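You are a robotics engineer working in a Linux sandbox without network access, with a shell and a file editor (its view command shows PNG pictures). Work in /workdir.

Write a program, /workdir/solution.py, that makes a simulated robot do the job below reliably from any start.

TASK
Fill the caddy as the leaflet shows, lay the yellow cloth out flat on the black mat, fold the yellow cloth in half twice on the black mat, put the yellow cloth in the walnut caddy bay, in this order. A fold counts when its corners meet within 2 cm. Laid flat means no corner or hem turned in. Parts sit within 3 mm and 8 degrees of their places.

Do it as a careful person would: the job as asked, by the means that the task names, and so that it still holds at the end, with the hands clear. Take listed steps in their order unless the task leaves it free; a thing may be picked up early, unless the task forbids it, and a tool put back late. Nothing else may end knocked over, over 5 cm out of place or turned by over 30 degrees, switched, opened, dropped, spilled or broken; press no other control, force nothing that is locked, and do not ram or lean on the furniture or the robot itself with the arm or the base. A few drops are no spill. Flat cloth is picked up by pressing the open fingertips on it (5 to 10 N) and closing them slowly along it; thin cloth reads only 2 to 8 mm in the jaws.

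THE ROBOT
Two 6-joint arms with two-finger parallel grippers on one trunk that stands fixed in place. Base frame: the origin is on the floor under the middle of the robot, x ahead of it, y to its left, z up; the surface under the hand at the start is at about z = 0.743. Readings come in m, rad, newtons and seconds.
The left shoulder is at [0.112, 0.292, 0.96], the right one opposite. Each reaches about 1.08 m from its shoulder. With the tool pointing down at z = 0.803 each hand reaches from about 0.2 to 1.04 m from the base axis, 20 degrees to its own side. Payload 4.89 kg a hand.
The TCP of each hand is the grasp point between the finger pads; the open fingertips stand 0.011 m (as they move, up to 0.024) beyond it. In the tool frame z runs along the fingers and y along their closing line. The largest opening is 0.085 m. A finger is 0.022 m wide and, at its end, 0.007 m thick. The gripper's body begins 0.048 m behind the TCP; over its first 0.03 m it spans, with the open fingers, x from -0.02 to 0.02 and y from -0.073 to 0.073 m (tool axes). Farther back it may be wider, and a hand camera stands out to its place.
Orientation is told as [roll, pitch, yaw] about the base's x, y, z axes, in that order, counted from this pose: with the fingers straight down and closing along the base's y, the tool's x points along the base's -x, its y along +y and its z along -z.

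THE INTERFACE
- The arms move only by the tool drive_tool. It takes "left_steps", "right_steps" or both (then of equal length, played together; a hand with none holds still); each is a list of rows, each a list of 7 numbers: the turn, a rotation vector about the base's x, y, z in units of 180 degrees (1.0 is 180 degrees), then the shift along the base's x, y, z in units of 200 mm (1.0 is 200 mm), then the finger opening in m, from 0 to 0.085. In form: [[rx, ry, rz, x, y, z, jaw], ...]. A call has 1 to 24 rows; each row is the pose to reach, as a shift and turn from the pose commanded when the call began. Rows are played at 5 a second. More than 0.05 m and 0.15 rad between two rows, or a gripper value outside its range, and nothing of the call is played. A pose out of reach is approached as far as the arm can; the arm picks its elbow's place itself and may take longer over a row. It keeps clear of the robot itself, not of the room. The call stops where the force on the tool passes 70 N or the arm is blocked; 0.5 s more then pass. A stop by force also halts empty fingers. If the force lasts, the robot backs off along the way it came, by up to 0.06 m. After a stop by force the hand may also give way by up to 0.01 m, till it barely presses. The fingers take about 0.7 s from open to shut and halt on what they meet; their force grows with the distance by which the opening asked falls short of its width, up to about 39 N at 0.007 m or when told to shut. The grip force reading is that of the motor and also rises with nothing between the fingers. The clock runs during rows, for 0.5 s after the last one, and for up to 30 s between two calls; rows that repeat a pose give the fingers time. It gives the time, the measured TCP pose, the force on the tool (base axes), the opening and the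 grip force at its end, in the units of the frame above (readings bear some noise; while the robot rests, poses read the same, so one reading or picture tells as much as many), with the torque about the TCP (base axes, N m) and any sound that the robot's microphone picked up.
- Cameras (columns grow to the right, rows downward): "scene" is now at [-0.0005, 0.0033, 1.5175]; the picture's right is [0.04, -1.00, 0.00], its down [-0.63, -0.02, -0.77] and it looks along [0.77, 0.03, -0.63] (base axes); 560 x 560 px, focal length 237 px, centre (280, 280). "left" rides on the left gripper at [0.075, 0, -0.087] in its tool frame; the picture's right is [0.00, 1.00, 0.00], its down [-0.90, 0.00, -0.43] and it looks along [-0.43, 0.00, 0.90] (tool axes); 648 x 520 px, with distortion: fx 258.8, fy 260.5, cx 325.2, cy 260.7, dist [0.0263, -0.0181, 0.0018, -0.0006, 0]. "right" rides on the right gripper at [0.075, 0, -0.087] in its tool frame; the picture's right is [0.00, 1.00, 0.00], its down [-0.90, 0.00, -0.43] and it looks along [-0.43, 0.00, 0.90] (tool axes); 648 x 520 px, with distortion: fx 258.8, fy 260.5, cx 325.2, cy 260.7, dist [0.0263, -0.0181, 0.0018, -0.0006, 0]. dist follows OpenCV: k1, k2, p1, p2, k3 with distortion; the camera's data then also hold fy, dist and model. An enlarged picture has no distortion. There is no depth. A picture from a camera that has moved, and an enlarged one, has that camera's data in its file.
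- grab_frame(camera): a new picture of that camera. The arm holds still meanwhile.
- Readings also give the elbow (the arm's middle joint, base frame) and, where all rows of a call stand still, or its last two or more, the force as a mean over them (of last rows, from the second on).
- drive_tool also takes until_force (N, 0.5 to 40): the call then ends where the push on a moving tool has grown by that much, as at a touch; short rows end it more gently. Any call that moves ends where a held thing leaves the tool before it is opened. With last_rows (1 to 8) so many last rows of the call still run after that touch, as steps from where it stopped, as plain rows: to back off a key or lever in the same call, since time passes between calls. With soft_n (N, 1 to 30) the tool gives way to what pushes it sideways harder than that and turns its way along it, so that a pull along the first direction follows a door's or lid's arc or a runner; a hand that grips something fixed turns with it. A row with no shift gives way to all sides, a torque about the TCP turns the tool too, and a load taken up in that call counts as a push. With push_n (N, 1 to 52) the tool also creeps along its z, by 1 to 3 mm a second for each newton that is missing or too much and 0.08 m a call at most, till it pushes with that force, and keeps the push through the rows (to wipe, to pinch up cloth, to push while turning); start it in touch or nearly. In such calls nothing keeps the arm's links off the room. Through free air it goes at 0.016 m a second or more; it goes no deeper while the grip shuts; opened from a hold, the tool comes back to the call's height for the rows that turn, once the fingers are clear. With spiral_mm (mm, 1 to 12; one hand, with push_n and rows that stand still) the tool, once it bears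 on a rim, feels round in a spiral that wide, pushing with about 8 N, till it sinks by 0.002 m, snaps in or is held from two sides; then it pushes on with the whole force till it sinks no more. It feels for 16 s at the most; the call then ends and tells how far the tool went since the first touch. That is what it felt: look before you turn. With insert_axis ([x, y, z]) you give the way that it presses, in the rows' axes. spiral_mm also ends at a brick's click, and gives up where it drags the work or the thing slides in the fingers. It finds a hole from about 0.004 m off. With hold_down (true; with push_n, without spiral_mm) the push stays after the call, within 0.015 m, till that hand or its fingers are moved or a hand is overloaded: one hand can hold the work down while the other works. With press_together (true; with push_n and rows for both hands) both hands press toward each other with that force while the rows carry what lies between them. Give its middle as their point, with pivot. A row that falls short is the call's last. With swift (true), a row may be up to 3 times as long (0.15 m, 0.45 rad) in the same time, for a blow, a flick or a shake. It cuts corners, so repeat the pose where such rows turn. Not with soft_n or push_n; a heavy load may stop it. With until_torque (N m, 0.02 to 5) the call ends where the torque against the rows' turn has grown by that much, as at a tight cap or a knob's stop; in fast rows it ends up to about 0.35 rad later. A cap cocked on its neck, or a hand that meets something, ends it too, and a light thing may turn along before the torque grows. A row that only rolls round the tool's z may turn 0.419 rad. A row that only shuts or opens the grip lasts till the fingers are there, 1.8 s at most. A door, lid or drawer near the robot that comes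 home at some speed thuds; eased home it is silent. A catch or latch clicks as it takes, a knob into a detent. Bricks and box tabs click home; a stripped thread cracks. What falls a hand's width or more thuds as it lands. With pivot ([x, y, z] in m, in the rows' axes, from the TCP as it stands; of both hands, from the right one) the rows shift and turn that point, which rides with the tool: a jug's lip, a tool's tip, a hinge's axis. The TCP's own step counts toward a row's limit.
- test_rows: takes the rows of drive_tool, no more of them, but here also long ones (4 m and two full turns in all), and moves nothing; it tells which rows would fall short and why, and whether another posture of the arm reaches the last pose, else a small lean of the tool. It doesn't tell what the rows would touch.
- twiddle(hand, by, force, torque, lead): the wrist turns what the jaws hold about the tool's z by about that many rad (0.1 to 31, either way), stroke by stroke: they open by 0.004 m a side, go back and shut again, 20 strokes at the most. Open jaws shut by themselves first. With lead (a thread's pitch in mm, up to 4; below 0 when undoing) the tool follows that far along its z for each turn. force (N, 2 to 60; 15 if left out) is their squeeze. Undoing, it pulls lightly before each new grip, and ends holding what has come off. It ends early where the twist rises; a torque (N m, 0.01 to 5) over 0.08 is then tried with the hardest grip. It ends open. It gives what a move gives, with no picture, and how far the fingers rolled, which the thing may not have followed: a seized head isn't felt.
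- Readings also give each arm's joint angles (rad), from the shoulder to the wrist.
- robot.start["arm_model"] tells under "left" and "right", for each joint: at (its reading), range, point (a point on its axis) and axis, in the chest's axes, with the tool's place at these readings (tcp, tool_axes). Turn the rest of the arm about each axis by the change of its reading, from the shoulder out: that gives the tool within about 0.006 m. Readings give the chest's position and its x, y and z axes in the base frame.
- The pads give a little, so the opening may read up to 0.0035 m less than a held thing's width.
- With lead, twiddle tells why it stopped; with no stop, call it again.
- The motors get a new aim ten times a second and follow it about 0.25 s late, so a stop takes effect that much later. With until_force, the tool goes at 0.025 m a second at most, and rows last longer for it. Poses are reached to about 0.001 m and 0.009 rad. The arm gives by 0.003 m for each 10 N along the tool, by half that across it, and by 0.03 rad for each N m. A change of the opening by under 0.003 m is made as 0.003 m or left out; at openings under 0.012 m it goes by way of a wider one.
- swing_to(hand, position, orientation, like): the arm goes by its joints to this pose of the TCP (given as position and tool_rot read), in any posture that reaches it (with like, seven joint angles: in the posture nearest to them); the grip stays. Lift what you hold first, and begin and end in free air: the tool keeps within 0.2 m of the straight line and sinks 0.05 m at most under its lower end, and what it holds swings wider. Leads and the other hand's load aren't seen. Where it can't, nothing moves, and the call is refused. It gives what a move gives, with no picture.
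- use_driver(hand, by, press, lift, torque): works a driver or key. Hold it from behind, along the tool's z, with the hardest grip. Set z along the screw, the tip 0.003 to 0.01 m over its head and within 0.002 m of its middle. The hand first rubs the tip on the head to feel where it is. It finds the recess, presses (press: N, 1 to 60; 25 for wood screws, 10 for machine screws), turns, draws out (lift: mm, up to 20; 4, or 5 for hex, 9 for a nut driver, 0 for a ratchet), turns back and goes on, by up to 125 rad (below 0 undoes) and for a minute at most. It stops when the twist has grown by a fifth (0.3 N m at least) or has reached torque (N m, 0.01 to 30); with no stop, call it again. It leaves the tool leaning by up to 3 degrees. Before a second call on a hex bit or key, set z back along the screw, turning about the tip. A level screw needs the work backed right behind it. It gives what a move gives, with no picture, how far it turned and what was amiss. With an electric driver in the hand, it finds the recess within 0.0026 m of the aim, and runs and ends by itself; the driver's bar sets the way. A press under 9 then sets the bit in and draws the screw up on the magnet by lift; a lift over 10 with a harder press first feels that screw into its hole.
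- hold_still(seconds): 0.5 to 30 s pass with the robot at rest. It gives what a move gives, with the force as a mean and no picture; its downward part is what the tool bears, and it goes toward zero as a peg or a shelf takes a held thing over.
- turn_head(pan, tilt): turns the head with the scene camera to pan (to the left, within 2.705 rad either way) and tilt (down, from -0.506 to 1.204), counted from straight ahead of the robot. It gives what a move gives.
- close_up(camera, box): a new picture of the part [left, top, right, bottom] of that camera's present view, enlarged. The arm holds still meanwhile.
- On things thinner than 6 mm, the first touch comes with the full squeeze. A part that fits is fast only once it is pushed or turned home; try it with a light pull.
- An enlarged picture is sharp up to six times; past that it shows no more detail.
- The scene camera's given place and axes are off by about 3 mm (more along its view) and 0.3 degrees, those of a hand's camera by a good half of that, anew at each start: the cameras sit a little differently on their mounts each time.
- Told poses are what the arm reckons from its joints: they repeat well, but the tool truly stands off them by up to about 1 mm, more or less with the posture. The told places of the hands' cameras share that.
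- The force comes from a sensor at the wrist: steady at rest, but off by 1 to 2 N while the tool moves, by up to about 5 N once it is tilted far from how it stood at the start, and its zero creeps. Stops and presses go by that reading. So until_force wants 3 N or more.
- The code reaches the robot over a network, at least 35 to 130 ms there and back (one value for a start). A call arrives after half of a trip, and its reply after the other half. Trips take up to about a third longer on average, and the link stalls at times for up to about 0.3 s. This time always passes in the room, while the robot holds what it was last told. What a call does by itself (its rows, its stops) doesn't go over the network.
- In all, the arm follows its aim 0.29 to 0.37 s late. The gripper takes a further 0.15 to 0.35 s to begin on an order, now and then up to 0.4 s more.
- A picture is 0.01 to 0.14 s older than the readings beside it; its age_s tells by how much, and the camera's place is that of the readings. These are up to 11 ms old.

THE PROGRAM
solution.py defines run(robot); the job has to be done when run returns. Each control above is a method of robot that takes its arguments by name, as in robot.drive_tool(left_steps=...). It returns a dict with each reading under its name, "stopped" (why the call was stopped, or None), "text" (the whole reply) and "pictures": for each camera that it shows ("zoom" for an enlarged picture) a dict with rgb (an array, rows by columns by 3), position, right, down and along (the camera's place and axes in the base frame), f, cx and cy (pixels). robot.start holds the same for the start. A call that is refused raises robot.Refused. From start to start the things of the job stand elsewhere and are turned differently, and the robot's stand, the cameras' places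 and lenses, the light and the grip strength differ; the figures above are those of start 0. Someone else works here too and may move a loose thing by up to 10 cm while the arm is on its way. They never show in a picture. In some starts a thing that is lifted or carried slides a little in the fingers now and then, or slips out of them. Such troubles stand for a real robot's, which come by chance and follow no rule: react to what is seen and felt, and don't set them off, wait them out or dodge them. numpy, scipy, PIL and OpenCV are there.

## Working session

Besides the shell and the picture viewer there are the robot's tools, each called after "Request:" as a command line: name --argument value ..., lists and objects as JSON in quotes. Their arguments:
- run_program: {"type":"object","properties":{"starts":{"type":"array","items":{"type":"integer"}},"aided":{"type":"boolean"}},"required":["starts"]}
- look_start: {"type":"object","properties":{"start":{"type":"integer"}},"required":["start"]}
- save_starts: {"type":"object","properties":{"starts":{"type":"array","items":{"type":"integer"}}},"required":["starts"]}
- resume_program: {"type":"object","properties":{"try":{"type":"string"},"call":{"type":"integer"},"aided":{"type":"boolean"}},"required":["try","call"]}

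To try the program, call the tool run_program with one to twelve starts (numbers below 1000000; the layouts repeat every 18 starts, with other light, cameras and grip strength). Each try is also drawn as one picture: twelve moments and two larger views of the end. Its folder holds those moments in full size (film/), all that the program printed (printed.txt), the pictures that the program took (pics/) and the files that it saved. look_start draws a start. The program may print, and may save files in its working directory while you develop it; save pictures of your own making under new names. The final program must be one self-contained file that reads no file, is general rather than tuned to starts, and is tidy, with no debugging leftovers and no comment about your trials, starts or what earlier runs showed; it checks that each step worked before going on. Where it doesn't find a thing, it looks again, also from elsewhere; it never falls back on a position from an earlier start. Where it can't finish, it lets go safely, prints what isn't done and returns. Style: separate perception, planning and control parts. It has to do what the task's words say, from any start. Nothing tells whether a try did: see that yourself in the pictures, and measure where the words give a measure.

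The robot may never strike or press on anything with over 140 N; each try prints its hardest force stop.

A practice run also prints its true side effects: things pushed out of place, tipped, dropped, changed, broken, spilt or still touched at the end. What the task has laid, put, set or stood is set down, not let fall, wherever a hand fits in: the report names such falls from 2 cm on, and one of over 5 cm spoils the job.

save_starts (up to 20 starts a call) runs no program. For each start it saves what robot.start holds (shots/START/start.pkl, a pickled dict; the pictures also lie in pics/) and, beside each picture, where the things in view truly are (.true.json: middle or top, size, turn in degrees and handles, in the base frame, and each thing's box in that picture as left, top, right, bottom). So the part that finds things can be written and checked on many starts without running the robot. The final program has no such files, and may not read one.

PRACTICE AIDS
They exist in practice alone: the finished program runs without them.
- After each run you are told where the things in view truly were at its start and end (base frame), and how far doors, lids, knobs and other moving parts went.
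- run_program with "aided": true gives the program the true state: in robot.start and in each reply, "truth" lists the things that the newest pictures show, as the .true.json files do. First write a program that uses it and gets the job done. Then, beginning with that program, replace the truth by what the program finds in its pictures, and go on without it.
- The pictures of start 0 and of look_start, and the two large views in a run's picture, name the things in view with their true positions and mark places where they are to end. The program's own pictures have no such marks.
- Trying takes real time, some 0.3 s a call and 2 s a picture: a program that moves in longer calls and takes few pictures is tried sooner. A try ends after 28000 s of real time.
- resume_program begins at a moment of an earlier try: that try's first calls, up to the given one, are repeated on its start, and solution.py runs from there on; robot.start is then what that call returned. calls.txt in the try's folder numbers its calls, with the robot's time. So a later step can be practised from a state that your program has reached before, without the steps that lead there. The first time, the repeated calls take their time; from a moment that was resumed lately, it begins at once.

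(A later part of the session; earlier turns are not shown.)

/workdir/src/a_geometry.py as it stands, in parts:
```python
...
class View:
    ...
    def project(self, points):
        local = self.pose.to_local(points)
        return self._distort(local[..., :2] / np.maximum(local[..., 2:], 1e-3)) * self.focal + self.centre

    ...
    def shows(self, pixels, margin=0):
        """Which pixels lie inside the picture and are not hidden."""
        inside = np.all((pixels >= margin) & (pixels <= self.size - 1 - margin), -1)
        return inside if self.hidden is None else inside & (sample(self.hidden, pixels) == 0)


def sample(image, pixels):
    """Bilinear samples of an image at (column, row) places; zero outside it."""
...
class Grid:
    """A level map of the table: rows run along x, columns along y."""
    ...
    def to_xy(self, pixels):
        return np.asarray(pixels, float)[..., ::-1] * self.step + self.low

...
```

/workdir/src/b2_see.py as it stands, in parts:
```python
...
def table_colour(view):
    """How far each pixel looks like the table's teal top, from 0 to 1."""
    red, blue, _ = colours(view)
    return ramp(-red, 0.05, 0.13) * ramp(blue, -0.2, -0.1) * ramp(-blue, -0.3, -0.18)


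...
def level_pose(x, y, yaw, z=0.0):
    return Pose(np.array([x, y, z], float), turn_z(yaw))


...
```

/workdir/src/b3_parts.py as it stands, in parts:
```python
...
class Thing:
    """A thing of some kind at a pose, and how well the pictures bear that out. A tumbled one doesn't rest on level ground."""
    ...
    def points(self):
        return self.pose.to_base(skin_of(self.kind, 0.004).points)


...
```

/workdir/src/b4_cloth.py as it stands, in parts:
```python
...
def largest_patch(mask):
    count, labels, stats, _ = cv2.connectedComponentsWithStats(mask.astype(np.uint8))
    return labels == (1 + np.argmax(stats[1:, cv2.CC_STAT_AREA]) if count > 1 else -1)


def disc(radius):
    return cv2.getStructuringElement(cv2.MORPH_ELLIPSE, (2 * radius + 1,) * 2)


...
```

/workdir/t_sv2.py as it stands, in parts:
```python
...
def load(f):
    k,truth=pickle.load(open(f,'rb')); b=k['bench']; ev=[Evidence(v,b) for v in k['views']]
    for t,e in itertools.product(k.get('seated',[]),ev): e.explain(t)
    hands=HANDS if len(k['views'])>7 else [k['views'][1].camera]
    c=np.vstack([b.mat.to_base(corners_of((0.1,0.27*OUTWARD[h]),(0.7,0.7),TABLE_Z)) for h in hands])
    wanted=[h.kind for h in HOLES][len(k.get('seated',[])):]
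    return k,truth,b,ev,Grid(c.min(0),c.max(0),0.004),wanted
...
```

```bash
cd /workdir && grep -A5 ">> 31 close cork" runs/070_start27/log.txt | cut -c1-230; cat > t_x.py <<'E'
from t_sv2 import *
import dev
k,truth,b,ev,grid,wanted=load('runs/070_start26/n078_survey.pkl')
t=Thing(STICK,level_pose(0.455,-0.404,np.radians(-84),BAY_Z)); r=fit(t,ev); print('true',r.gain,r.quality,r.share)
f=[q for q in k['found'] if q.kind.name=='filler stick'][0]; print('false',f.gain,f.quality,f.share)
for e in ev:
    c=e.view.project(f.middle); print(e.view.camera,bool(np.all((c>0)&(c<e.view.size))),sample(e.known,c[None]).round(1),end='; ')
# table extent
for run in ('070_start20','070_start22','070_start26','070_start27'):
    k,_=pickle.load(open(sorted(glob.glob(f'runs/{run}/n*_survey.pkl'))[1],'rb')); m=k['bench'].mat.p
    g=Grid(m[:2]-(0.4,0.9),m[:2]+(0.7,0.9),0.004); s=0;n=0
    for v in k['views']:
        P=v.project(g.points(TABLE_Z)); ok=v.shows(P); s=s+sample(np.float32(table_colour(v)>0.9),P)*ok; n=n+ok
    M=largest_patch(cv2.morphologyEx(np.uint8((s>0.6*n)&(n>1)),cv2.MORPH_OPEN,disc(1))); xy=g.to_xy(np.argwhere(M)[:,::-1])-m[:2]; print('\n',run,xy.min(0),xy.max(0))
E
python t_x.py
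```

```text
>> 31 close cork block LYING [ 0.7432 -0.3721  0.757 ] 2422 2.58 0.81 true-est [-1.2  1.1  0. ] tilt 90 yaw 65.0 (est 155)
#358 drive_tool real 1.5 t=751.4 {} | right n=2 [0.7301, -0.3665, 0.799] [0.014, -0.588, -0.429] w=0.0593 g=0.1 F=[0.8, 0.5, 0.4]
#359 drive_tool real 1.3 t=753.1 {'until_force': 5} | right n=2 [0.7303, -0.3661, 0.7833] [0.01, -0.59, -0.43] w=0.0593 g=0.1 F=[1.1, 0.4, -0.1] STOP stopped in row 1 (right hand): the force on the tool changed by as much as was a
#360 drive_tool real 1.0 t=754.4 {} | right n=3 [0.7302, -0.3662, 0.7834] [0.012, -0.59, -0.43] w=0.0593 g=0.1 F=[0.9, 0.3, -0.4]
#361 drive_tool real 0.9 t=755.6 {} | right n=2 [0.7296, -0.3663, 0.8098] [0.012, -0.592, -0.438] w=0.0593 g=0.0 F=[0.5, 0.4, -0.4]
#362 drive_tool real 1.6 t=758.3 {} | right n=10 [0.4794, -0.4998, 1.0603] [0.0, -0.014, -0.004] w=0.0593 g=0.1 F=[0.3, 0.8, -1.3]
true -54.776863481447265 -0.2097455536821073 0.7979093790054321
false 260.3241492685306 1.9890347804208428 0.47882288694381714
scene True [1.]; scene True [1.]; left True [0.]; left True [0.]; left False [0.]; left False [0.]; left True [0.]; right True [0.]; right True [0.]; right False [0.]; right False [0.]; right True [0.]; 
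 070_start20 [-0.216 -0.604] [0.484 0.6  ]

 070_start22 [-0.216 -0.604] [0.484 0.6  ]

 070_start26 [-0.216 -0.6  ] [0.484 0.6  ]

 070_start27 [-0.216 -0.604] [0.484 0.6  ]
```

```bash
cd /workdir; wc -l src/*.py; cat solution.py; cat dev.py; ls
```

```text
   337 src/a_geometry.py
   109 src/b1_kit.py
   259 src/b2_see.py
   433 src/b3_parts.py
   342 src/b4_cloth.py
   268 src/b9_plan_parts.py
   359 src/b9z_plan_cloth.py
   163 src/b9zz_plan_fold.py
   159 src/c_control.py
   100 src/d_survey.py
   253 src/e_parts.py
   222 src/f_cloth.py
   118 src/g_fold.py
    27 src/h_run.py
  3149 total
import sys; sys.path.insert(0,'/workdir')
import dev
from dev import *
def run(robot):
    g=begin(robot); rng=np.random.default_rng(int(os.getcwd().split('start')[-1]))
    w=World(set_up(g)); BENCH[0]=w.bench; due=[None]; travel0=dev.travel
    def travel(rig,world,hand,body,goal,but=None,**o):
        way=but is not None and due[0] and (hand==RIGHT or due[0]==LEFT) and route(rig.arm[hand],body,rig.aim[hand],goal,world.obstacles(but),world.bench)
        if not way: return travel0(rig,world,hand,body,goal,but,**o)
        due[0]=None; rows=rig.rows_through({hand:way},0.18,0.65)[hand]; n=max(1,int(rng.uniform(0.3,0.9)*len(rows))-2); j=rig.width(hand)+0.014
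        rig.play({hand:[(p,0.0) for p in rows[:n]]+[(p,j) for p in (rows+rows[-1:]*3)[n:n+3]]})
        log('>> drop',hand,n,len(rows)); return 'dropped'
    dev.travel=travel
    find_parts(g,w,[LEFT])
    for hole in HOLES:
        due[0]=LEFT if rng.random()<0.3 else RIGHT
        try: fill_hole(g,w,hole)
        except Unfinished as e: print(e); log('>> FAIL',e); w.empty_holes.remove(hole)
    hands_off(g)
"""dev harness: loads src/*.py into one namespace and wraps the robot with logging"""
import glob, time, pickle, os, sys, json
import numpy as np
from PIL import Image
for _f in sorted(glob.glob('/workdir/src/*.py')):
    exec(compile(open(_f).read(), _f, 'exec'), globals())
np.set_printoptions(precision=4, suppress=True, linewidth=200)
_LOG=None
def log(*a):
    global _LOG
    if _LOG is None: _LOG=open('log.txt','a')
    print(*a,file=_LOG,flush=True)
class Spy:
    def __init__(s,robot,start=None):
        s.r=robot; s.Refused=robot.Refused; s.start=robot.start; s.truth=robot.start.get('truth'); s.n=0; s.things={}
        s.note(robot.start)
        if 'arm_model' not in s.start or len(s.start['pictures'])<3:
            st=dict(robot.hold_still(seconds=0.5)); st['arm_model']=pickle.load(open('/workdir/shots/0/start.pkl','rb'))['arm_model']
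            st['pictures']={}
            for c in ('scene','left','right'):
                r=robot.grab_frame(camera=c); st['pictures'][c]=r['pictures'][c]; s.note(r)
            s.start=st
    def note(s,r):
        if r.get('truth'):
            s.truth=r['truth']
            for t in s.truth: s.things[t['name']]=t
    def __getattr__(s,name):
        def f(**kw):
            t=time.time(); r=getattr(s.r,name)(**kw); s.n+=1; s.note(r)
            m=f"#{s.n} {name} real {time.time()-t:.1f} t={r.get('time')}"
            m+=' '+str({k:v for k,v in kw.items() if 'steps' not in k})
            for h in ('left','right'):
                if (h+'_steps' in kw or name=='hold_still') and name!='test_rows':
                    m+=f" | {h} n={len(kw.get(h+'_steps',[]))} {r[h+'_position']} {r[h+'_tool_rot']} w={r[h+'_width']} g={r[h+'_grasp_force']} F={r[h+'_wrist_force']}"
            if r.get('stopped'): m+=' STOP '+r['stopped'][:90]
            extra=[k for k in r if k not in KNOWN and not k.startswith(('left','right','chest')) and 'times;' not in k]
            if extra and name!='test_rows': m+=' EXTRA '+str({k:r[k] for k in extra})
            if name=='test_rows': m+=' '+r['text'][:300]
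            log(m); return r
        return f
KNOWN={'stopped','text','time','head pan, tilt','truth','pictures','taken'}
_N=[0]
def save(img,tag=''):
    img=np.ascontiguousarray(img).copy()
    if tag: cv2.putText(img,tag,(5,img.shape[0]-8),0,0.6,(0,255,255),1)
    Image.fromarray(img).save(f'v{_N[0]:03d}.png'); _N[0]+=1
def load_view(png):
    d=json.load(open(png[:-4]+'.json')); d['rgb']=np.array(Image.open(png).convert('RGB')); return View(d,os.path.basename(png)[4:-4])
def log_sightings(s,b): pickle.dump((s,b),open('sight.pkl','wb'))
def draw_pieces(v,pose,pieces,img=None,col=(255,0,0)):
    img=v.rgb.copy() if img is None else img
    for p in pieces:
        h=cv2.convexHull(np.clip(v.project(pose.to_base(p)),-4000,4000).astype(np.float32)); cv2.polylines(img,[np.round(h*8).astype(np.int32)],True,col,1,cv2.LINE_AA,3)
    return img
NAMES={'table oil bottle':OIL,'wood soap bottle':SOAP,'touch up pen':PEN,'cork block':CORK,'wax tin':TIN,'wax applicator':APPLICATOR,'filler stick':STICK,'pen holder':HOLDER}
BENCH=[None]; LOOK=[True]; SPY=[None]; _K=[0]
def nearest_true(kind,p):
    c=[t for t in (SPY[0].truth or []) if NAMES.get(t['name']) is kind]
    return min(c,key=lambda t:dist(t['centre'],p)) if c else None
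def vs_truth(th):
    t=nearest_true(th.kind,th.middle)
    if t is None: return 'no truth'
    return f"true-est {((t['centre']-th.middle)*1000).round(1)} tilt {t.get('tilt')} yaw {t.get('yaw')} (est {np.degrees(bearing(th.pose.axes[:,0])):.0f})"
def note(tag,**k):
    aided=SPY[0] is not None and SPY[0].truth is not None
    cl=SPY[0].things.get('yellow cloth') if aided else None
    if 'dump' in k: pickle.dump(k.pop('dump'),open(f'd{_K[0]:03d}_{tag}.pkl','wb'))
    if 'picture' in k: save(cv2.resize(k.pop('picture').rgb,(420,420),interpolation=cv2.INTER_AREA),tag); k['@']=SPY[0].n
    if tag=='look':
        if k['on']: save(cv2.resize(k['rig_'].zoom('scene',k['box']).rgb,(420,420),interpolation=cv2.INTER_AREA),k['what'])
    elif tag=='keep':
        v=k['rig_'].zoom('scene',k['box']); cl=SPY[0].things.get('yellow cloth')
        pickle.dump((v,k['frame'],cl),open(f"k{_N[0]:03d}_{k['what']}.pkl",'wb'))
        if k['what']!='flat': save(cv2.resize(v.rgb,(420,420),interpolation=cv2.INTER_AREA),k['what'])
        else: _N[0]+=1
    elif 'relief' in k:
        r=k.pop('relief'); C=k.pop('corners',()); P=k.pop('pinches',()); PR=k.pop('presses',None) or {}
        pickle.dump((r.views,r.grid.low+r.grid.step*r.grid.shape[0]/2,r.grid.step*r.grid.shape[0]/2,BENCH[0],cl),open(f'n{_K[0]:03d}_{tag}.pkl','wb'))
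        a,b=relief_image(r,C,cl,P,f"{_K[0]} {tag} {r.share:.2f}",presses=PR.values())
        Image.fromarray(a).save(f'v{_N[0]:03d}.png'); Image.fromarray(b).save(f'h{_N[0]:03d}.png'); _N[0]+=1
        log('>>',_K[0],tag,round(r.share,2),[round(c.flaw,1) for c in C[:4]],k,brief() if tag in ('folded','stowed','smoothed') else '','@',SPY[0].n); _K[0]+=1
    elif 'look' in k:
        rig=k.pop('look'); c=(rig.pose(LEFT).p+rig.pose(RIGHT).p)/2-0.15*UP
        if LOOK[0]: save(cv2.resize(rig.zoom('scene',c+0.22*np.array([[0,1,1],[0,-1,-1]])).rgb,(420,420),interpolation=cv2.INTER_AREA),f"{tag} {k.get('span',0):.3f}")
        log('>>',tag,k)
    elif 'views' in k:
        pickle.dump((k,SPY[0].truth),open(f'n{_K[0]:03d}_{tag}.pkl','wb'))
        v=k['views'][min(3,len(k['views'])-1)]; o=v.rgb.copy()
        for f in k.get('found',[]):
            draw_pieces(v,f.pose,pieces_of(f.kind),o); log('>>',_K[0],tag,f.kind.name,'TUMBLED' if f.tumbled else 'up' if f.upright else 'LYING',f.middle,round(f.gain),round(f.quality,2),round(f.share,2),vs_truth(f) if aided else '')
        for q in v.project(k['leftover']) if 'leftover' in k else []: cv2.circle(o,tuple(int(x) for x in np.clip(q,-9,999)),0,(255,0,255),-1)
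        Image.fromarray(o).save(f'n{_K[0]:03d}_{tag}.jpg'); _K[0]+=1
    elif 'rig' in k:
        rig=k.pop('rig'); part=k.pop('part'); h=k['hand']
        th=Thing(part.kind,rig.pose(h)@k.pop('held')) if 'held' in k else part
        if aided and tag!='picked':
            v=rig.zoom(h,th.points(),30); pickle.dump((v,th,rig.pose(h),rig.width(h),SPY[0].truth),open(f'n{_K[0]:03d}_{tag}.pkl','wb'))
            Image.fromarray(draw_pieces(v,th.pose,pieces_of(th.kind))).save(f'n{_K[0]:03d}_{tag}.jpg'); _K[0]+=1
        g=k.pop('goal',None)
        log('>>',_K[0]-1,tag,part.kind.name,k,'w',rig.width(h),vs_truth(th) if aided and tag!='picked' else '', ('goal '+vs_truth(Thing(part.kind,g))) if g and aided else '')
    elif 'view' in k:
        Image.fromarray(cv2.resize(k.pop('view').rgb,(420,340),interpolation=cv2.INTER_AREA)).save(f'c{_N[0]:03d}_{SPY[0].n}.png'); log('>>',tag,k,'@',SPY[0].n)
    else: log('>>',tag,k)
def begin(robot):
    SPY[0]=Spy(robot); return Rig(SPY[0])
def relief_image(r,corners=(),truth=None,pinches=(),tag='',px=420,presses=()):
    g=r.grid; P=g.points(0.0); P[...,2]=r.ground+r.height
    o=sample(r.views[0].rgb,r.views[0].project(P)).copy()
    hc=cv2.applyColorMap(np.clip(r.height/0.03*255,0,255).astype(np.uint8),cv2.COLORMAP_TURBO)[...,::-1]*r.mask[...,None]
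    hc[r.doubtful]//=2; hc[~r.seen]=(60,60,60)
    out=[]
    for im in (o,hc):
        k=px/im.shape[0]; im=cv2.resize(np.ascontiguousarray(im[::-1,::-1]),(px,px),interpolation=cv2.INTER_LINEAR)
        q=lambda xy:tuple(int(round(v)) for v in (np.array(g.shape[::-1])-0.5-g.to_pixels(xy))*k)
        if im is not None and len(out)==0:
            for c in corners:
                for e in c.edges: cv2.line(im,q(c.tip),q(c.tip+e*0.025),(0,255,0),1)
                cv2.putText(im,f'{c.flaw:.1f}',q(c.tip-c.inward*0.022+(-0.005,0.014)),0,0.42,(255,255,255),1)
            for p in pinches: cv2.line(im,q(p.spot-p.closing*p.jaw/2),q(p.spot+p.closing*p.jaw/2),(0,0,255),2)
            for p in presses: t=fingertips(p.pose); cv2.circle(im,q(t),7,(255,0,255),2); cv2.line(im,q(t),q(t+p.shift),(255,0,255),2)
            cv2.putText(im,tag,(4,px-6),0,0.9,(0,255,255),2)
        if truth is not None:
            for n,c in enumerate(truth['own_corners']): cv2.circle(im,q(c[:2]),4,(255,0,0),-1)
        out.append(im)
    return out

def cloth_world(rig):
    """quick start for cloth trials: calibrate, no parts; keeps the calibration for resumes"""
    key='/workdir/pics/cal_%s.pkl'%os.path.basename(os.getcwd()).split('start')[1]
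    if rig.reading['time']>5 and os.path.exists(key): b,rig.errors,rig.gains=pickle.load(open(key,'rb'))
    else:
        b=set_up(rig); pickle.dump((b,rig.errors,rig.gains),open(key,'wb'))
    for h in HANDS:
        if rig.reading[h+'_grasp_force']>10: rig.jaw[h]=0
    BENCH[0]=b; w=World(b)
    for hole in HOLES: w.seat(Thing(hole.kind,seats(hole,b.caddy)[0]),hole)
    return w
def brief():
    cl=SPY[0].things.get('yellow cloth')
    if not cl: return ''
    C=np.array(cl['own_corners']); m=at_height(BENCH[0].mat.p,MAT_Z)
    return 'spread %d: '%round(max(dist(a[:2],b[:2]) for a in C for b in C)*1000)+' '.join('%d,%d,%d'%tuple(np.round((c-m)*1000)) for c in C)
__pycache__
cl0.py
cl1.py
cl2.py
cl3.py
cnt
colstat.py
dev.py
ed.py
last.sh
lg.sh
lib0.py
ls.sh
mont.py
pics
pl.py
res.txt
runs
shots
solution.py
src
src_bak_1320
src_bak_1520
src_bak_1630
start0
t_arm.py
t_band.py
t_bias.py
t_body.py
t_cal.py
t_cal2.py
t_col.py
t_dark.py
t_fc.py
t_find.py
t_find2.py
t_fold.py
t_hand.py
t_j.py
t_learn.py
t_p.py
t_plan.py
t_rel.py
t_rng.py
t_sc.py
t_sq.py
t_st.py
t_stat.py
t_sv.py
t_sv2.py
t_sv3.py
t_tab.py
t_tex.py
t_top.py
t_top2.py
t_v.py
t_w.py
t_x.py
t_z.py
tab.py
vn.sh
vv.sh
```

```bash
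cd /workdir; cat src/b9_plan_parts.py
```

```text
# =============================================================================
# Planning: clearances, routes and grasps
# =============================================================================

class Body:
    """Convex pieces that move as one."""

    def __init__(self, pieces):
        self.pieces = pieces
        self.corners = np.concatenate(pieces)
        self.faces = [np.unique(spatial.ConvexHull(piece).equations.round(6), axis=0) for piece in pieces]

    def gap(self, pose, points, limit=0.03):
        """How near the nearest of these points is to the body at this pose, up to a limit."""
        corners = pose.to_base(self.corners)
        near = np.all((points > corners.min(0) - limit) & (points < corners.max(0) + limit), axis=1)
        local = pose.to_local(points[near])
        for piece, faces in zip(self.pieces, self.faces):
            close = local[np.all((local > piece.min(0) - limit) & (local < piece.max(0) + limit), axis=1)]
            if len(close):
                limit = min(limit, float((close @ faces[:, :3].T + faces[:, 3]).max(1).min()))
                if limit <= 0:
                    break
        return limit

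    def lowest(self, pose):
        return float(pose.to_base(self.corners)[:, 2].min())


@functools.lru_cache(maxsize=None)
def hand_body(jaw):
    return Body(hand_pieces(jaw))


def loaded_hand_body(jaw, kind, held):
    """The hand with a thing of this kind at the pose held in the tool frame."""
    return Body(hand_pieces(jaw) + [held.to_base(np.concatenate(pieces_of(kind)))])


def furniture_points(bench):
    """Points on the caddy and the leaflet."""
    top = Grid.around((0, 0), max(CADDY_SIZE) / 2, 0.005).points(CADDY_Z).reshape(-1, 3)
    top = top[np.all(np.abs(top[:, :2]) <= np.array(CADDY_SIZE) / 2, axis=1)
              & np.any(np.abs(top[:, :2] - BAY_CENTRE) >= np.array(BAY_SIZE) / 2, axis=1)]
    rims = [rim(centre, size, CADDY_Z, 0.004, 0)[0] for centre, size in (((0, 0), CADDY_SIZE), (BAY_CENTRE, BAY_SIZE))]
    depth, width, height = np.array(LEAFLET_SIZE) + (0.02, 0.024, 0.005)
    sheet = [rim((0, 0), (0.03 + (depth - 0.03) * (1 - share), width), TABLE_Z + height * share, 0.009, 0)[0]
             for share in np.linspace(0, 1, 30)]
    return np.vstack([bench.caddy.to_base(np.vstack([top, *rims])), bench.leaflet.to_base(np.vstack(sheet))])


class World:
    """What is known of the table: the fixed things, the loose ones, the parts set in, and points on all else."""

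    def __init__(self, bench):
        self.bench = bench
        self.loose, self.seated, self.empty_holes = [], [], list(HOLES)
        self.leftover = np.zeros((0, 3))

    def seat(self, part, hole):
        self.loose = [thing for thing in self.loose if thing is not part]
        self.seated.append(part)
        self.empty_holes.remove(hole)

    def move_caddy(self, pose):
        for part in self.seated:
            part.pose = pose @ self.bench.caddy.inverse() @ part.pose
        self.bench.caddy = pose

    def obstacles(self, but=None):
        things = [thing.points() for thing in self.loose + self.seated if thing is not but]
        return np.vstack([furniture_points(self.bench), self.leftover, *things])


def room(arm, body, pose, obstacles, girth=0.07):
    """The clearance of a hand and its wrist, taken as so thick, at a pose; negative where the arm can't take it."""
    spare, *joints = arm.posture(pose)
    if spare <= 0.002:
        return -1.0
    high = obstacles[obstacles[:, 2] > min(joint[2] for joint in joints) - 0.1]
    wrist = min((np.linalg.norm(high - joint, axis=1).min(initial=1.0) for joint in joints)) - girth
    return min(body.gap(pose, obstacles), wrist, *(joint[2] - MAT_Z - girth for joint in joints))


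def route(arm, body, start, goal, obstacles, bench, lift=0.0):
    """Poses that lead up, across and down to above the goal, as low as is clear; None where there are none."""
    lobby = bench.mat.to_base([-0.06, 0.0, 0.0])
    detours = [[], [Pose(np.array([min(start.p[0], lobby[0]), start.p[1], 0.0]), start.axes)],
               [Pose(np.array([min(goal.p[0], lobby[0]), goal.p[1], 0.0]), goal.axes)]]
    detours.append(detours[1] + detours[2])
    for floor, detour in itertools.product(MAT_Z + np.array([0.025, 0.05, 0.075, 0.11, 0.16]), detours):
        stops = [pose.raised(max(floor - body.lowest(pose), extra)) for pose, extra in ((start, lift), (goal, 0.0))]
        stops[1:1] = [pose.raised(floor - body.lowest(pose)) for pose in detour]
        steps = (pose for a, b in zip(stops, stops[1:])
                 for pose in [a] + arm.between(a, b, 1 + int(dist(a.p, b.p) / 0.02 + dist(arm.angles(a), arm.angles(b)) / 0.2)))
        if all(room(arm, body, pose, obstacles) > 0.012 and body.lowest(pose) > MAT_Z + 0.012 for pose in steps):
            return stops
    return None


@dataclass
class Grasp:
    """A way to hold a part: the tool's pose in the part's frame, the width held, the part's turn as the jaws shut,
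    and how far from its foot it is held."""
    tool: Pose
    width: float
    skew: float
    hold: float

    def on(self, pose):
        return pose @ level_pose(0, 0, self.skew) @ self.tool


def grasps_of(thing, ground):
    """All grasps of a part with the jaws closing level, and the fingertips above the ground."""
    kind = thing.kind
    angles = np.radians(np.arange(0, 360, 15 if kind.is_round else 90))
    skews = (0.0,) if kind.is_round or not thing.upright else (0.0, -0.22, 0.22, -0.44, 0.44)
    holds = [kind.hold] + [share * kind.height for share in (0.5, 0.22) if not thing.upright and kind.height > 0.051]
    for hold, angle, skew, pitch in itertools.product(holds, angles, skews, np.radians(np.arange(-70, 71, 7))):
        axes = turn_z(angle) @ turn([0, pitch, 0]) @ FINGERS_DOWN
        width = float(np.resize(kind.size_at(hold), 2)[int(abs(axes[1, 1]) > 0.7)])
        grasp = Grasp(Pose(hold * UP - axes[:, 2] * (fingertip_reach(width) - kind.bite), axes), width, skew, hold)
        tool = grasp.on(thing.pose)
        if abs(tool.axes[2, 1]) < 0.15 and tool.axes[2, 2] < -0.33:
            tips = tool.to_base([[side * 0.011, 0, fingertip_reach(width)] for side in (-1, 1)])
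            rise = max(0.0, ground + 0.002 - tips[:, 2].min())
            yield replace(grasp, tool=grasp.tool.shifted(thing.pose.axes.T @ UP * rise))


def strain(arm, pose):
    """How awkward a pose is for the arm: by its lean and the turn of the wrist."""
    yaw, *lean = arm.angles(pose)
    twist = abs(yaw - arm.azimuth(pose.p))
    return np.hypot(*lean) + 0.04 * twist + 2 * max(0.0, twist - 2.3)


@dataclass
class Transfer:
    """A plan to take a part with a hand and set it down at a goal, which may be in a hole."""
    hand: str
    part: Thing
    grasp: Grasp
    goal: Pose
    jaw: float
    cost: float
    hole: Hole = None

    @property
    def release_jaw(self):
        return round(self.grasp.width + 0.008, 3)


def plan_transfer(hand, arm, part, goals, world, budget, skew=True):
    """The least awkward way to bring a part to one of these poses, if there is one that costs less than the budget."""
    obstacles = world.obstacles(but=part)
    own = part.points()
    grasps = [(strain(arm, grasp.on(part.pose)) + 1.5 * abs(grasp.skew) + 4 * grasp.width + 10 * abs(grasp.hold - part.kind.hold), grasp)
              for grasp in grasps_of(part, own[:, 2].min()) if skew or not grasp.skew]
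    best = None
    for cost, grasp in sorted(grasps, key=lambda option: option[0]):
        pick = grasp.on(part.pose)
        cost += np.linalg.norm(yaw_and_lean(goals[0].axes @ grasp.tool.axes)[1])
        if cost >= budget or not arm.reaches(pick, pick.raised(0.11)):
            continue
        jaw, penalty = approach_opening(arm, grasp, pick, own, obstacles)
        turns = [abs(arm.angles(goal @ grasp.tool)[0] - arm.angles(pick)[0]) for goal in goals] if cost + penalty < budget else []
        for index in np.argsort(turns):
            plan = Transfer(hand, part, grasp, goals[index], jaw, cost + penalty + 0.04 * turns[index])
            place, leaving = plan.goal @ grasp.tool, hand_body(plan.release_jaw)
            plan.cost += strain(arm, place) - np.linalg.norm(yaw_and_lean(place.axes)[1])
            if plan.cost >= budget or not arm.reaches(place.raised(0.07)) or leaving.lowest(place) < MAT_Z + 0.001:
                continue
            at_place = room(arm, leaving, place, obstacles)
            plan.cost += 40 * max(0.0, 0.006 - at_place)
            if at_place > 0.002 and plan.cost < budget and route(
                    arm, loaded_hand_body(grasp.width, part.kind, grasp.tool.inverse()), pick, place, obstacles, world.bench):
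                best, budget = plan, plan.cost - 0.02
    return best


def approach_opening(arm, grasp, pick, own, obstacles):
    """The opening with which the hand comes down on a part, and what its nearness to other things costs."""
    span = np.ptp(pick.to_local(own)[:, 1]) if grasp.skew else grasp.width
    choices = [(MAX_JAW, np.inf)]
    for play, penalty in ((0.008, 0.0), (0.0045, 0.15)):
        jaw = round(min(span + 2 * play, MAX_JAW), 3)
        body = hand_body(jaw)
        clearance = room(arm, body, pick, obstacles)
        if clearance > 0.002 and body.gap(pick, own) > 0.002 and body.lowest(pick) > own[:, 2].min() + 0.001:
            choices.append((jaw, penalty + 80 * max(0.0, 0.012 - clearance)))
    return min(choices, key=lambda choice: choice[1])


def seats(hole, caddy):
    """The poses in which a part sits in its hole."""
    count = 24 if hole.kind.is_round else 4 if hole.size[0] == hole.size[1] else 2
    return [caddy @ level_pose(*hole.centre, 2 * np.pi * n / count, CADDY_Z - HOLE_DEPTH) for n in range(count)]


def staging_spot(world, part):
    """A free place on the mat that both hands reach."""
    others = world.obstacles(but=part)[:, :2]
    spots = [world.bench.mat.to_base([x, y, MAT_Z])
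             for x, y in ((-0.03, -0.03), (-0.11, -0.05), (0.03, -0.07), (-0.03, 0.06), (-0.11, 0.06))]
    return max(spots, key=lambda spot: min(0.11, np.linalg.norm(others - spot[:2], axis=1).min()))


def resting_at(kind, spot, axes):
    """The pose with these axes at which a part rests with its middle over a spot on the ground."""
    lowest = (skin_of(kind, 0.004).points @ axes.T)[:, 2].min()
    return Pose(spot - at_height(axes[:, 2] * kind.height / 2, lowest), axes)


def lying_poses(part, spot):
    """For each side of a part, the nearest to facing up first: poses on a spot with it up and the top toward the robot."""
    up = part.pose.axes[2]
    angles = (bearing(up) if part.kind.is_round else 0.0) + np.arange(4) * np.pi / 2
    for angle in sorted(angles, key=lambda angle: -heading(angle) @ up[:2]):
        yield [resting_at(part.kind, spot, turn_z(yaw) @ turn([0, -np.pi / 2, 0]) @ turn_z(-angle)) for yaw in (-0.8, -0.4, 0.0, 0.4, 0.8)]


def nearest_first(arms, point):
    return sorted(HANDS, key=lambda hand: dist(arms[hand].base, point))


def plan_next_move(arms, part, hole, world):
    """Straight into its hole if the right hand can do that; else onto the mat, upright if that can be done in one go."""
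    spot = staging_spot(world, part)
    stages = [([level_pose(*spot[:2], yaw, MAT_Z) for yaw in np.radians(np.arange(0, 360, 30))], None, 4.0)]
    if part.upright:
        stages.insert(0, (seats(hole, world.bench.caddy), hole, 3.0 if dist(part.pose.p, spot) < 0.05 else 0.5))
    else:
        stages += [(poses, None, 4.0) for poses in lying_poses(part, spot)]
    for goals, into, budget in stages:
        best = None
        for hand in [RIGHT] if into else nearest_first(arms, part.middle):
            best = plan_transfer(hand, arms[hand], part, goals, world, best.cost if best else budget, not into) or best
        if best:
            return replace(best, hole=into)
    return None


def plan_shove(arms, part, world, length=0.04):
    """A low push with shut fingertips that gives a part more room: the hand and its first and last pose; or None."""
    skin, own, obstacles = skin_of(part.kind, 0.004), part.points(), world.obstacles(but=part)
    ground, normals, body = own[:, 2].min(), skin.normals @ part.pose.axes.T, hand_body(0.0)
    walls = spatial.cKDTree(obstacles[obstacles[:, 2] > ground + 0.006, :2])
    low = np.flatnonzero((own[:, 2] < ground + 0.025) & (np.abs(normals[:, 2]) < 0.6))
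    _, firsts = np.unique(np.round(np.hstack([own[low, :2] / 0.012, normals[low, :2] * 2])), axis=0, return_index=True)
    pushes = [(own[n, :2], bearing(normals[n]), -heading(bearing(normals[n]) + slant)) for n in low[firsts] for slant in (-0.6, 0.0, 0.6)]

    def merit(push):
        contact, _, way = push
        return walls.query([contact + 0.03 * way, part.middle[:2] + 0.02 * way])[0].clip(0, 0.04).sum() \
            + 0.005 * way @ unit(world.bench.mat.p[:2] - contact)

    for contact, facing, way in sorted(pushes, key=merit, reverse=True):
        for hand, aside, yaw in itertools.product(nearest_first(arms, part.middle), (0.0, 0.008, -0.008), facing + np.arange(4) * np.pi / 2):
            spots = contact + 0.017 * heading(facing) + aside * heading(facing + np.pi / 2) + np.outer((0, 0.5, 1), length * way)
            z = max(ground, ground_z(world.bench, spots).max()) + 0.004
            poses = [fingertip_pose(arms[hand], spot, z, yaw, 0.0) for spot in spots]
            if z < part.middle[2] + 0.002 and all(poses) and strain(arms[hand], poses[0]) < 0.7 and body.gap(poses[0], own) > 0.002 and all(
                    room(arms[hand], body, pose, obstacles) > 0.0025 for pose in poses):
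                return hand, poses[0], poses[-1]
    return None
```

```bash
cd /workdir; cat src/e_parts.py
```

```text
# =============================================================================
# The job, second stage: filling the caddy
# =============================================================================

OVERLOOK_Z = 1.07
HOVER = 0.022


def overlook(rig, hand, spot, yaw):
    """Brings a hand up and over, till its camera looks down on this spot."""
    pose = rig.arm[hand].leaning(at_height(np.asarray(spot[:2]) + 0.04 * heading(yaw), OVERLOOK_Z), yaw)
    rig.move({hand: [risen(rig, hand, OVERLOOK_Z - 0.02), pose]}, jaw=MAX_JAW, speed=0.24, spin=0.72, settle=2)


def survey(rig, world, wanted, fallen, hands, offset):
    """Finds these kinds of parts, the pen holder and whatever else stands on these hands' sides of the table."""
    mat = world.bench.mat
    areas = {hand: mat.to_base(corners_of((0.1, 0.27 * OUTWARD[hand]), (0.7, 0.7), TABLE_Z)) for hand in hands}
    step_aside(rig, *HANDS)
    views = [rig.zoom("scene", area) for area in areas.values()]
    for hand, area in areas.items():
        for x, y, yaw in ((-0.08, 0.44, -1.57), (0.2, 0.44, -1.57), (0.2, 0.28, 1.57), (-0.08, 0.28, 1.57), (0.0, 0.05, 1.57)):
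            overlook(rig, hand, mat.to_base([x + offset, (y - offset) * OUTWARD[hand], 0.0]), yaw * OUTWARD[hand])
            views.append(rig.zoom(hand, area))
        step_aside(rig, hand)
    evidences = [Evidence(view, world.bench) for view in views]
    for thing, evidence in itertools.product(world.seated, evidences):
        evidence.explain(thing)
    corners = np.vstack(list(areas.values()))
    grid = Grid(corners.min(0), corners.max(0), 0.004)
    world.loose = find_things(evidences, world.bench, grid, wanted + [HOLDER], fallen)
    world.leftover = leftover_points(evidences, world.bench, grid)
    note('survey', views=views, found=world.loose, bench=world.bench, leftover=world.leftover, seated=world.seated, wanted=wanted, fallen=fallen)


def find_parts(rig, world, first_hands, fallen=(), shift=0.0):
    """Surveys the table till the parts for all empty holes are found, from other places each time."""
    wanted = [hole.kind for hole in world.empty_holes]
    for hands, offset in ((first_hands, 0.0), (HANDS, 0.05), (HANDS, -0.05)):
        survey(rig, world, wanted, fallen, hands, offset + shift)
        found = [thing.kind for thing in world.loose]
        fallen = [*fallen, *(kind for kind in wanted if found.count(kind) < wanted.count(kind))]
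        if all(found.count(kind) == wanted.count(kind) for kind in wanted):
            return


def find_moved_caddy(rig, world):
    """Finds the caddy with the scene camera, and takes that place for it if it is plainly another."""
    step_aside(rig, *HANDS)
    known = world.bench.caddy
    seen = find_caddy(rig.zoom("scene", corners_of(known.p[:2], (0.6, 0.6), TABLE_Z)))
    if seen is not None and dist(seen.p, known.p) > 0.008:
        world.move_caddy(known @ level_pose(*known.to_local(seen.p)[:2], wrap(bearing(known.axes.T @ seen.axes[:, 0]), np.pi)))


def travel(rig, world, hand, body, goal, but=None, **options):
    """Goes clear of everything to above a pose. Returns why it was stopped, or None."""
    way = route(rig.arm[hand], body, rig.aim[hand], goal, world.obstacles(but), world.bench)
    return rig.move({hand: way}, settle=1, **options) if way else "no clear way"


def look_closely(rig, world, hand, part):
    """The part as the hand's camera sees it now; None where it isn't near its place."""
    view = rig.zoom(hand, part.points(), margin=30)
    for other in world.loose + world.seated:
        if other is not part and other.kind is not HOLDER and dist(other.middle, view.pose.p) < dist(part.middle, view.pose.p):
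            view = view.hiding(silhouette(view, other.pose, pieces_of(other.kind), grow=3))
    evidence = Evidence(view, world.bench)
    seen = max((snap(guess, [evidence.view], level_moves(part), reaches=(0.004, 0.002, 0.001, 0.001))
                for guess in (part, refine(part, [evidence], level_moves(part), first=0.003, last=0.001))), key=lambda t: t.share)
    note('close', views=[view], found=[seen], bench=world.bench)
    return seen if seen.share > 0.33 and dist(seen.middle, part.middle) < 0.007 else None


def has_part(rig, hand):
    return rig.width(hand) > 0.004 and rig.reading[hand + "_grasp_force"] > 8


def pick_up(rig, world, plan):
    """Grips the part of a plan. Returns its pose in the tool frame, or None where it isn't held."""
    hand, part, body = plan.hand, plan.part, hand_body(plan.jaw)
    hover = plan.grasp.on(part.pose)
    hover = hover.raised(part.points()[:, 2].max() + 0.025 - body.lowest(hover))
    if travel(rig, world, hand, body, hover, jaw=plan.jaw) or rig.move({hand: hover}, speed=0.12, settle=2):
        return None
    seen = look_closely(rig, world, hand, part)
    if seen is None:
        return None
    part.pose = seen.pose
    pick = plan.grasp.on(part.pose)
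    rig.move({hand: pick.at_z(hover.p[2] - 0.015)}, settle=1)
    if not rig.move({hand: pick}, until_force=5, settle=1):
        rig.trim(hand, pick)
        rig.play({hand: [(pick, jaw) for jaw in (plan.grasp.width + 0.002, plan.grasp.width - 0.004, 0.0, 0.0)]})
        if -0.005 < rig.width(hand) - plan.grasp.width < 0.003:
            held = rig.pose(hand).inverse() @ part.pose @ level_pose(0, 0, plan.grasp.skew)
            return held.shifted(np.array([0.0, -held.to_base(plan.grasp.hold * UP)[1], 0.0]))
    let_go(rig, plan, plan.jaw)
    return None


def let_go(rig, plan, jaw):
    """Opens the hand and lifts it clear of the part."""
    hand = plan.hand
    rig.set_jaws([hand], jaw, rows=3)
    rise = plan.part.points()[:, 2].max() + 0.02 - hand_body(jaw).lowest(rig.aim[hand])
    rig.move({hand: rig.aim[hand].raised(max(rise, 0.02))}, speed=0.12)


def set_down(rig, hand, place):
    """Lowers what the hand holds till it rests."""
    if not rig.move({hand: place.raised(0.005)}, until_force=4):
        rig.move({hand: place.raised(-0.015)}, speed=0.007, until_force=3.5)


def insert(rig, hand, seat):
    """Feels what the hand holds into its hole. Returns whether it went all the way down."""
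    def left():
        return rig.pose(hand).p[2] - seat.p[2]

    above = seat.raised(HOLE_DEPTH + 0.004)
    if not rig.move({hand: above}, until_force=4, settle=1):
        rig.trim(hand, above)
        rig.move({hand: seat.raised(-0.005)}, speed=0.008, until_force=4)
    note('touch', rest=(rig.pose(hand).p - seat.p) * 1000)
    if has_part(rig, hand) and left() > 0.0015:
        rig.play({hand: [(rig.aim[hand], 0.0)] * 10}, push_n=9)
        note('push', rest=(rig.pose(hand).p - seat.p) * 1000)
    if has_part(rig, hand) and left() > HOLE_DEPTH - 0.004:
        rig.play({hand: [(rig.aim[hand], 0.0)] * 8}, push_n=9, spiral_mm=4, insert_axis=[0, 0, -1])
        note('spiral', rest=(rig.pose(hand).p - seat.p) * 1000, stopped=rig.reading['stopped'])
    return has_part(rig, hand) and abs(left()) < 0.002


def aim_at_hole(rig, world, plan, view, seen):
    """Finds the caddy afresh in a picture taken over the hole, and moves the plan's goal with it."""
    for thing in world.seated + [seen]:
        view = view.hiding(silhouette(view, thing.pose, pieces_of(thing.kind), grow=8))
    caddy = refind_caddy(view, world.bench.caddy, [plan.hole] * 2 + world.empty_holes)
    note('caddy', shift=caddy and (caddy.p - world.bench.caddy.p) * 1000)
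    if caddy:
        plan.goal = caddy @ world.bench.caddy.inverse() @ plan.goal
        world.move_caddy(caddy)
    return caddy is not None


def bring(rig, world, plan, held):
    """Carries the part to over its goal and checks how it sits in the hand; one that has slid goes onto the mat.

    Returns its pose in the tool frame, or None where it was lost on the way.
    """
    hand, part = plan.hand, plan.part
    for _ in range(4):
        hover = (plan.goal @ held.inverse()).raised(HOVER + (HOLE_DEPTH if plan.hole else 0.0))
        stopped = travel(rig, world, hand, loaded_hand_body(plan.grasp.width, part.kind, held), hover, but=part, speed=0.18)
        if not stopped and rig.aim[hand].p[2] > hover.p[2] + 0.004:
            stopped = rig.move({hand: hover}, until_force=5, settle=1)
        note('carried', rig=rig, hand=hand, held=held, part=part, stopped=stopped)
        if not has_part(rig, hand):
            return None
        tool = rig.pose(hand)
        gripped = Thing(part.kind, tool @ held)
        view = rig.zoom(hand, np.vstack([gripped.points(), gripped.pose.p - 0.03 * UP]), margin=45)
        seen = find_in_hand(part.kind, view, tool, held)
        note('inhand', share=seen.share, d=(seen.middle - gripped.middle) @ tool.axes * 1000, tilt=np.degrees(dist(seen.pose.axes[:, 2], gripped.pose.axes[:, 2])), slid=has_slid(gripped.pose, seen, view.pose.p))
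        if has_slid(gripped.pose, seen, view.pose.p):
            held = tool.inverse() @ seen.pose
        elif not stopped and (plan.hole is None or aim_at_hole(rig, world, plan, view, seen)):
            return held.shifted(np.array([0.0, tool.to_local(seen.pose.p)[1] - held.p[1], 0.0]) * (plan.hole is not None))
        restage(world, plan, tool @ held, upright=not stopped and plan.goal.axes[2, 2] > 0.95)
    return held


def restage(world, plan, pose, upright):
    """Makes a free place on the mat the goal of a part that is now at this pose."""
    axes = turn_between(pose.axes[:, 2], UP) @ pose.axes if upright else pose.axes
    plan.goal, plan.hole = resting_at(plan.part.kind, staging_spot(world, plan.part), axes), None


def carry_out(rig, world, plan):
    """Takes a part and sets it down. Returns whether it is known where all the parts now are."""
    hand, part = plan.hand, plan.part
    step_aside(rig, *(other for other in HANDS if other != hand))
    held = pick_up(rig, world, plan)
    if held is None:
        return False
    rig.move({hand: rig.aim[hand].raised(0.024)}, speed=0.04 if part.pose.p[2] > MAT_Z + 0.002 else 0.1)
    held = bring(rig, world, plan, held)
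    if held is not None and plan.hole and not insert(rig, hand, plan.goal @ held.inverse()):
        rig.move({hand: rig.aim[hand].raised(HOVER)}, speed=0.05)
        restage(world, plan, rig.pose(hand) @ held, upright=True)
        held = bring(rig, world, plan, held) if has_part(rig, hand) else None
    if held is not None and plan.hole is None:
        set_down(rig, hand, plan.goal @ held.inverse())
    if held is None or not has_part(rig, hand):
        rig.move({hand: risen(rig, hand, TRAVEL_Z)})
        return False
    part.pose, part.tumbled = Pose(at_height((rig.pose(hand) @ held).p, plan.goal.p[2]), plan.goal.axes), False
    let_go(rig, plan, plan.release_jaw)
    note('put', rig=rig, hand=hand, part=part, goal=plan.goal)
    if plan.hole:
        world.seat(part, plan.hole)
    return True


def shove(rig, world, part):
    """Pushes a part that can't be gripped away from what is in the way. Returns whether there was a way to do that."""
    push = plan_shove(rig.arm, part, world)
    note('shove', push=push and (push[0], fingertips(push[1]), push[2].p - push[1].p))
    if push is None:
        return False
    hand, first, last = push
    step_aside(rig, *(other for other in HANDS if other != hand))
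    if not (travel(rig, world, hand, hand_body(0.0), first.raised(0.04), jaw=0.0) or rig.move({hand: first}, until_force=4, settle=1)):
        rig.move({hand: last}, speed=0.02, until_force=5)
    rig.move({hand: [rig.aim[hand].raised(0.04), risen(rig, hand, TRAVEL_Z)]}, speed=0.1)
    return True


def choose_move(arms, parts, hole, world):
    plans = filter(None, (plan_next_move(arms, part, hole, world) for part in parts))
    return min(plans, key=lambda plan: (plan.hole is None, plan.cost), default=None)


def fill_hole(rig, world, hole):
    """Sets a part into this hole, looking for the parts afresh whenever one is not where it was expected."""
    for attempt in range(14):
        parts = [part for part in world.loose if part.kind is hole.kind]
        plan = choose_move(rig.arm, parts, hole, world)
        if parts and plan is None and not any(shove(rig, world, part) for part in parts):
            world.leftover = world.leftover[:0]
            plan = choose_move(rig.arm, parts, hole, world)
        note('plan', name=hole.kind.name, plan=plan and (plan.hand, plan.hole is not None, round(plan.cost, 2), plan.jaw))
        meant_for_hole = plan is not None and plan.hole is not None
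        if plan is None or not carry_out(rig, world, plan):
            find_parts(rig, world, HANDS, [hole.kind], 0.02 * (attempt % 3 - 1))
            if not parts and not any(part.kind is hole.kind for part in world.loose):
                raise Unfinished(f"the {hole.kind.name} was not found")
        elif hole not in world.empty_holes:
            return
        elif meant_for_hole:
            find_moved_caddy(rig, world)
    raise Unfinished(f"the {hole.kind.name} could not be set into its hole")


def fill_caddy(rig, world):
    find_parts(rig, world, [LEFT])
    for hole in HOLES:
        fill_hole(rig, world, hole)
    world.leftover = world.leftover[:0]
    note('filled')
```

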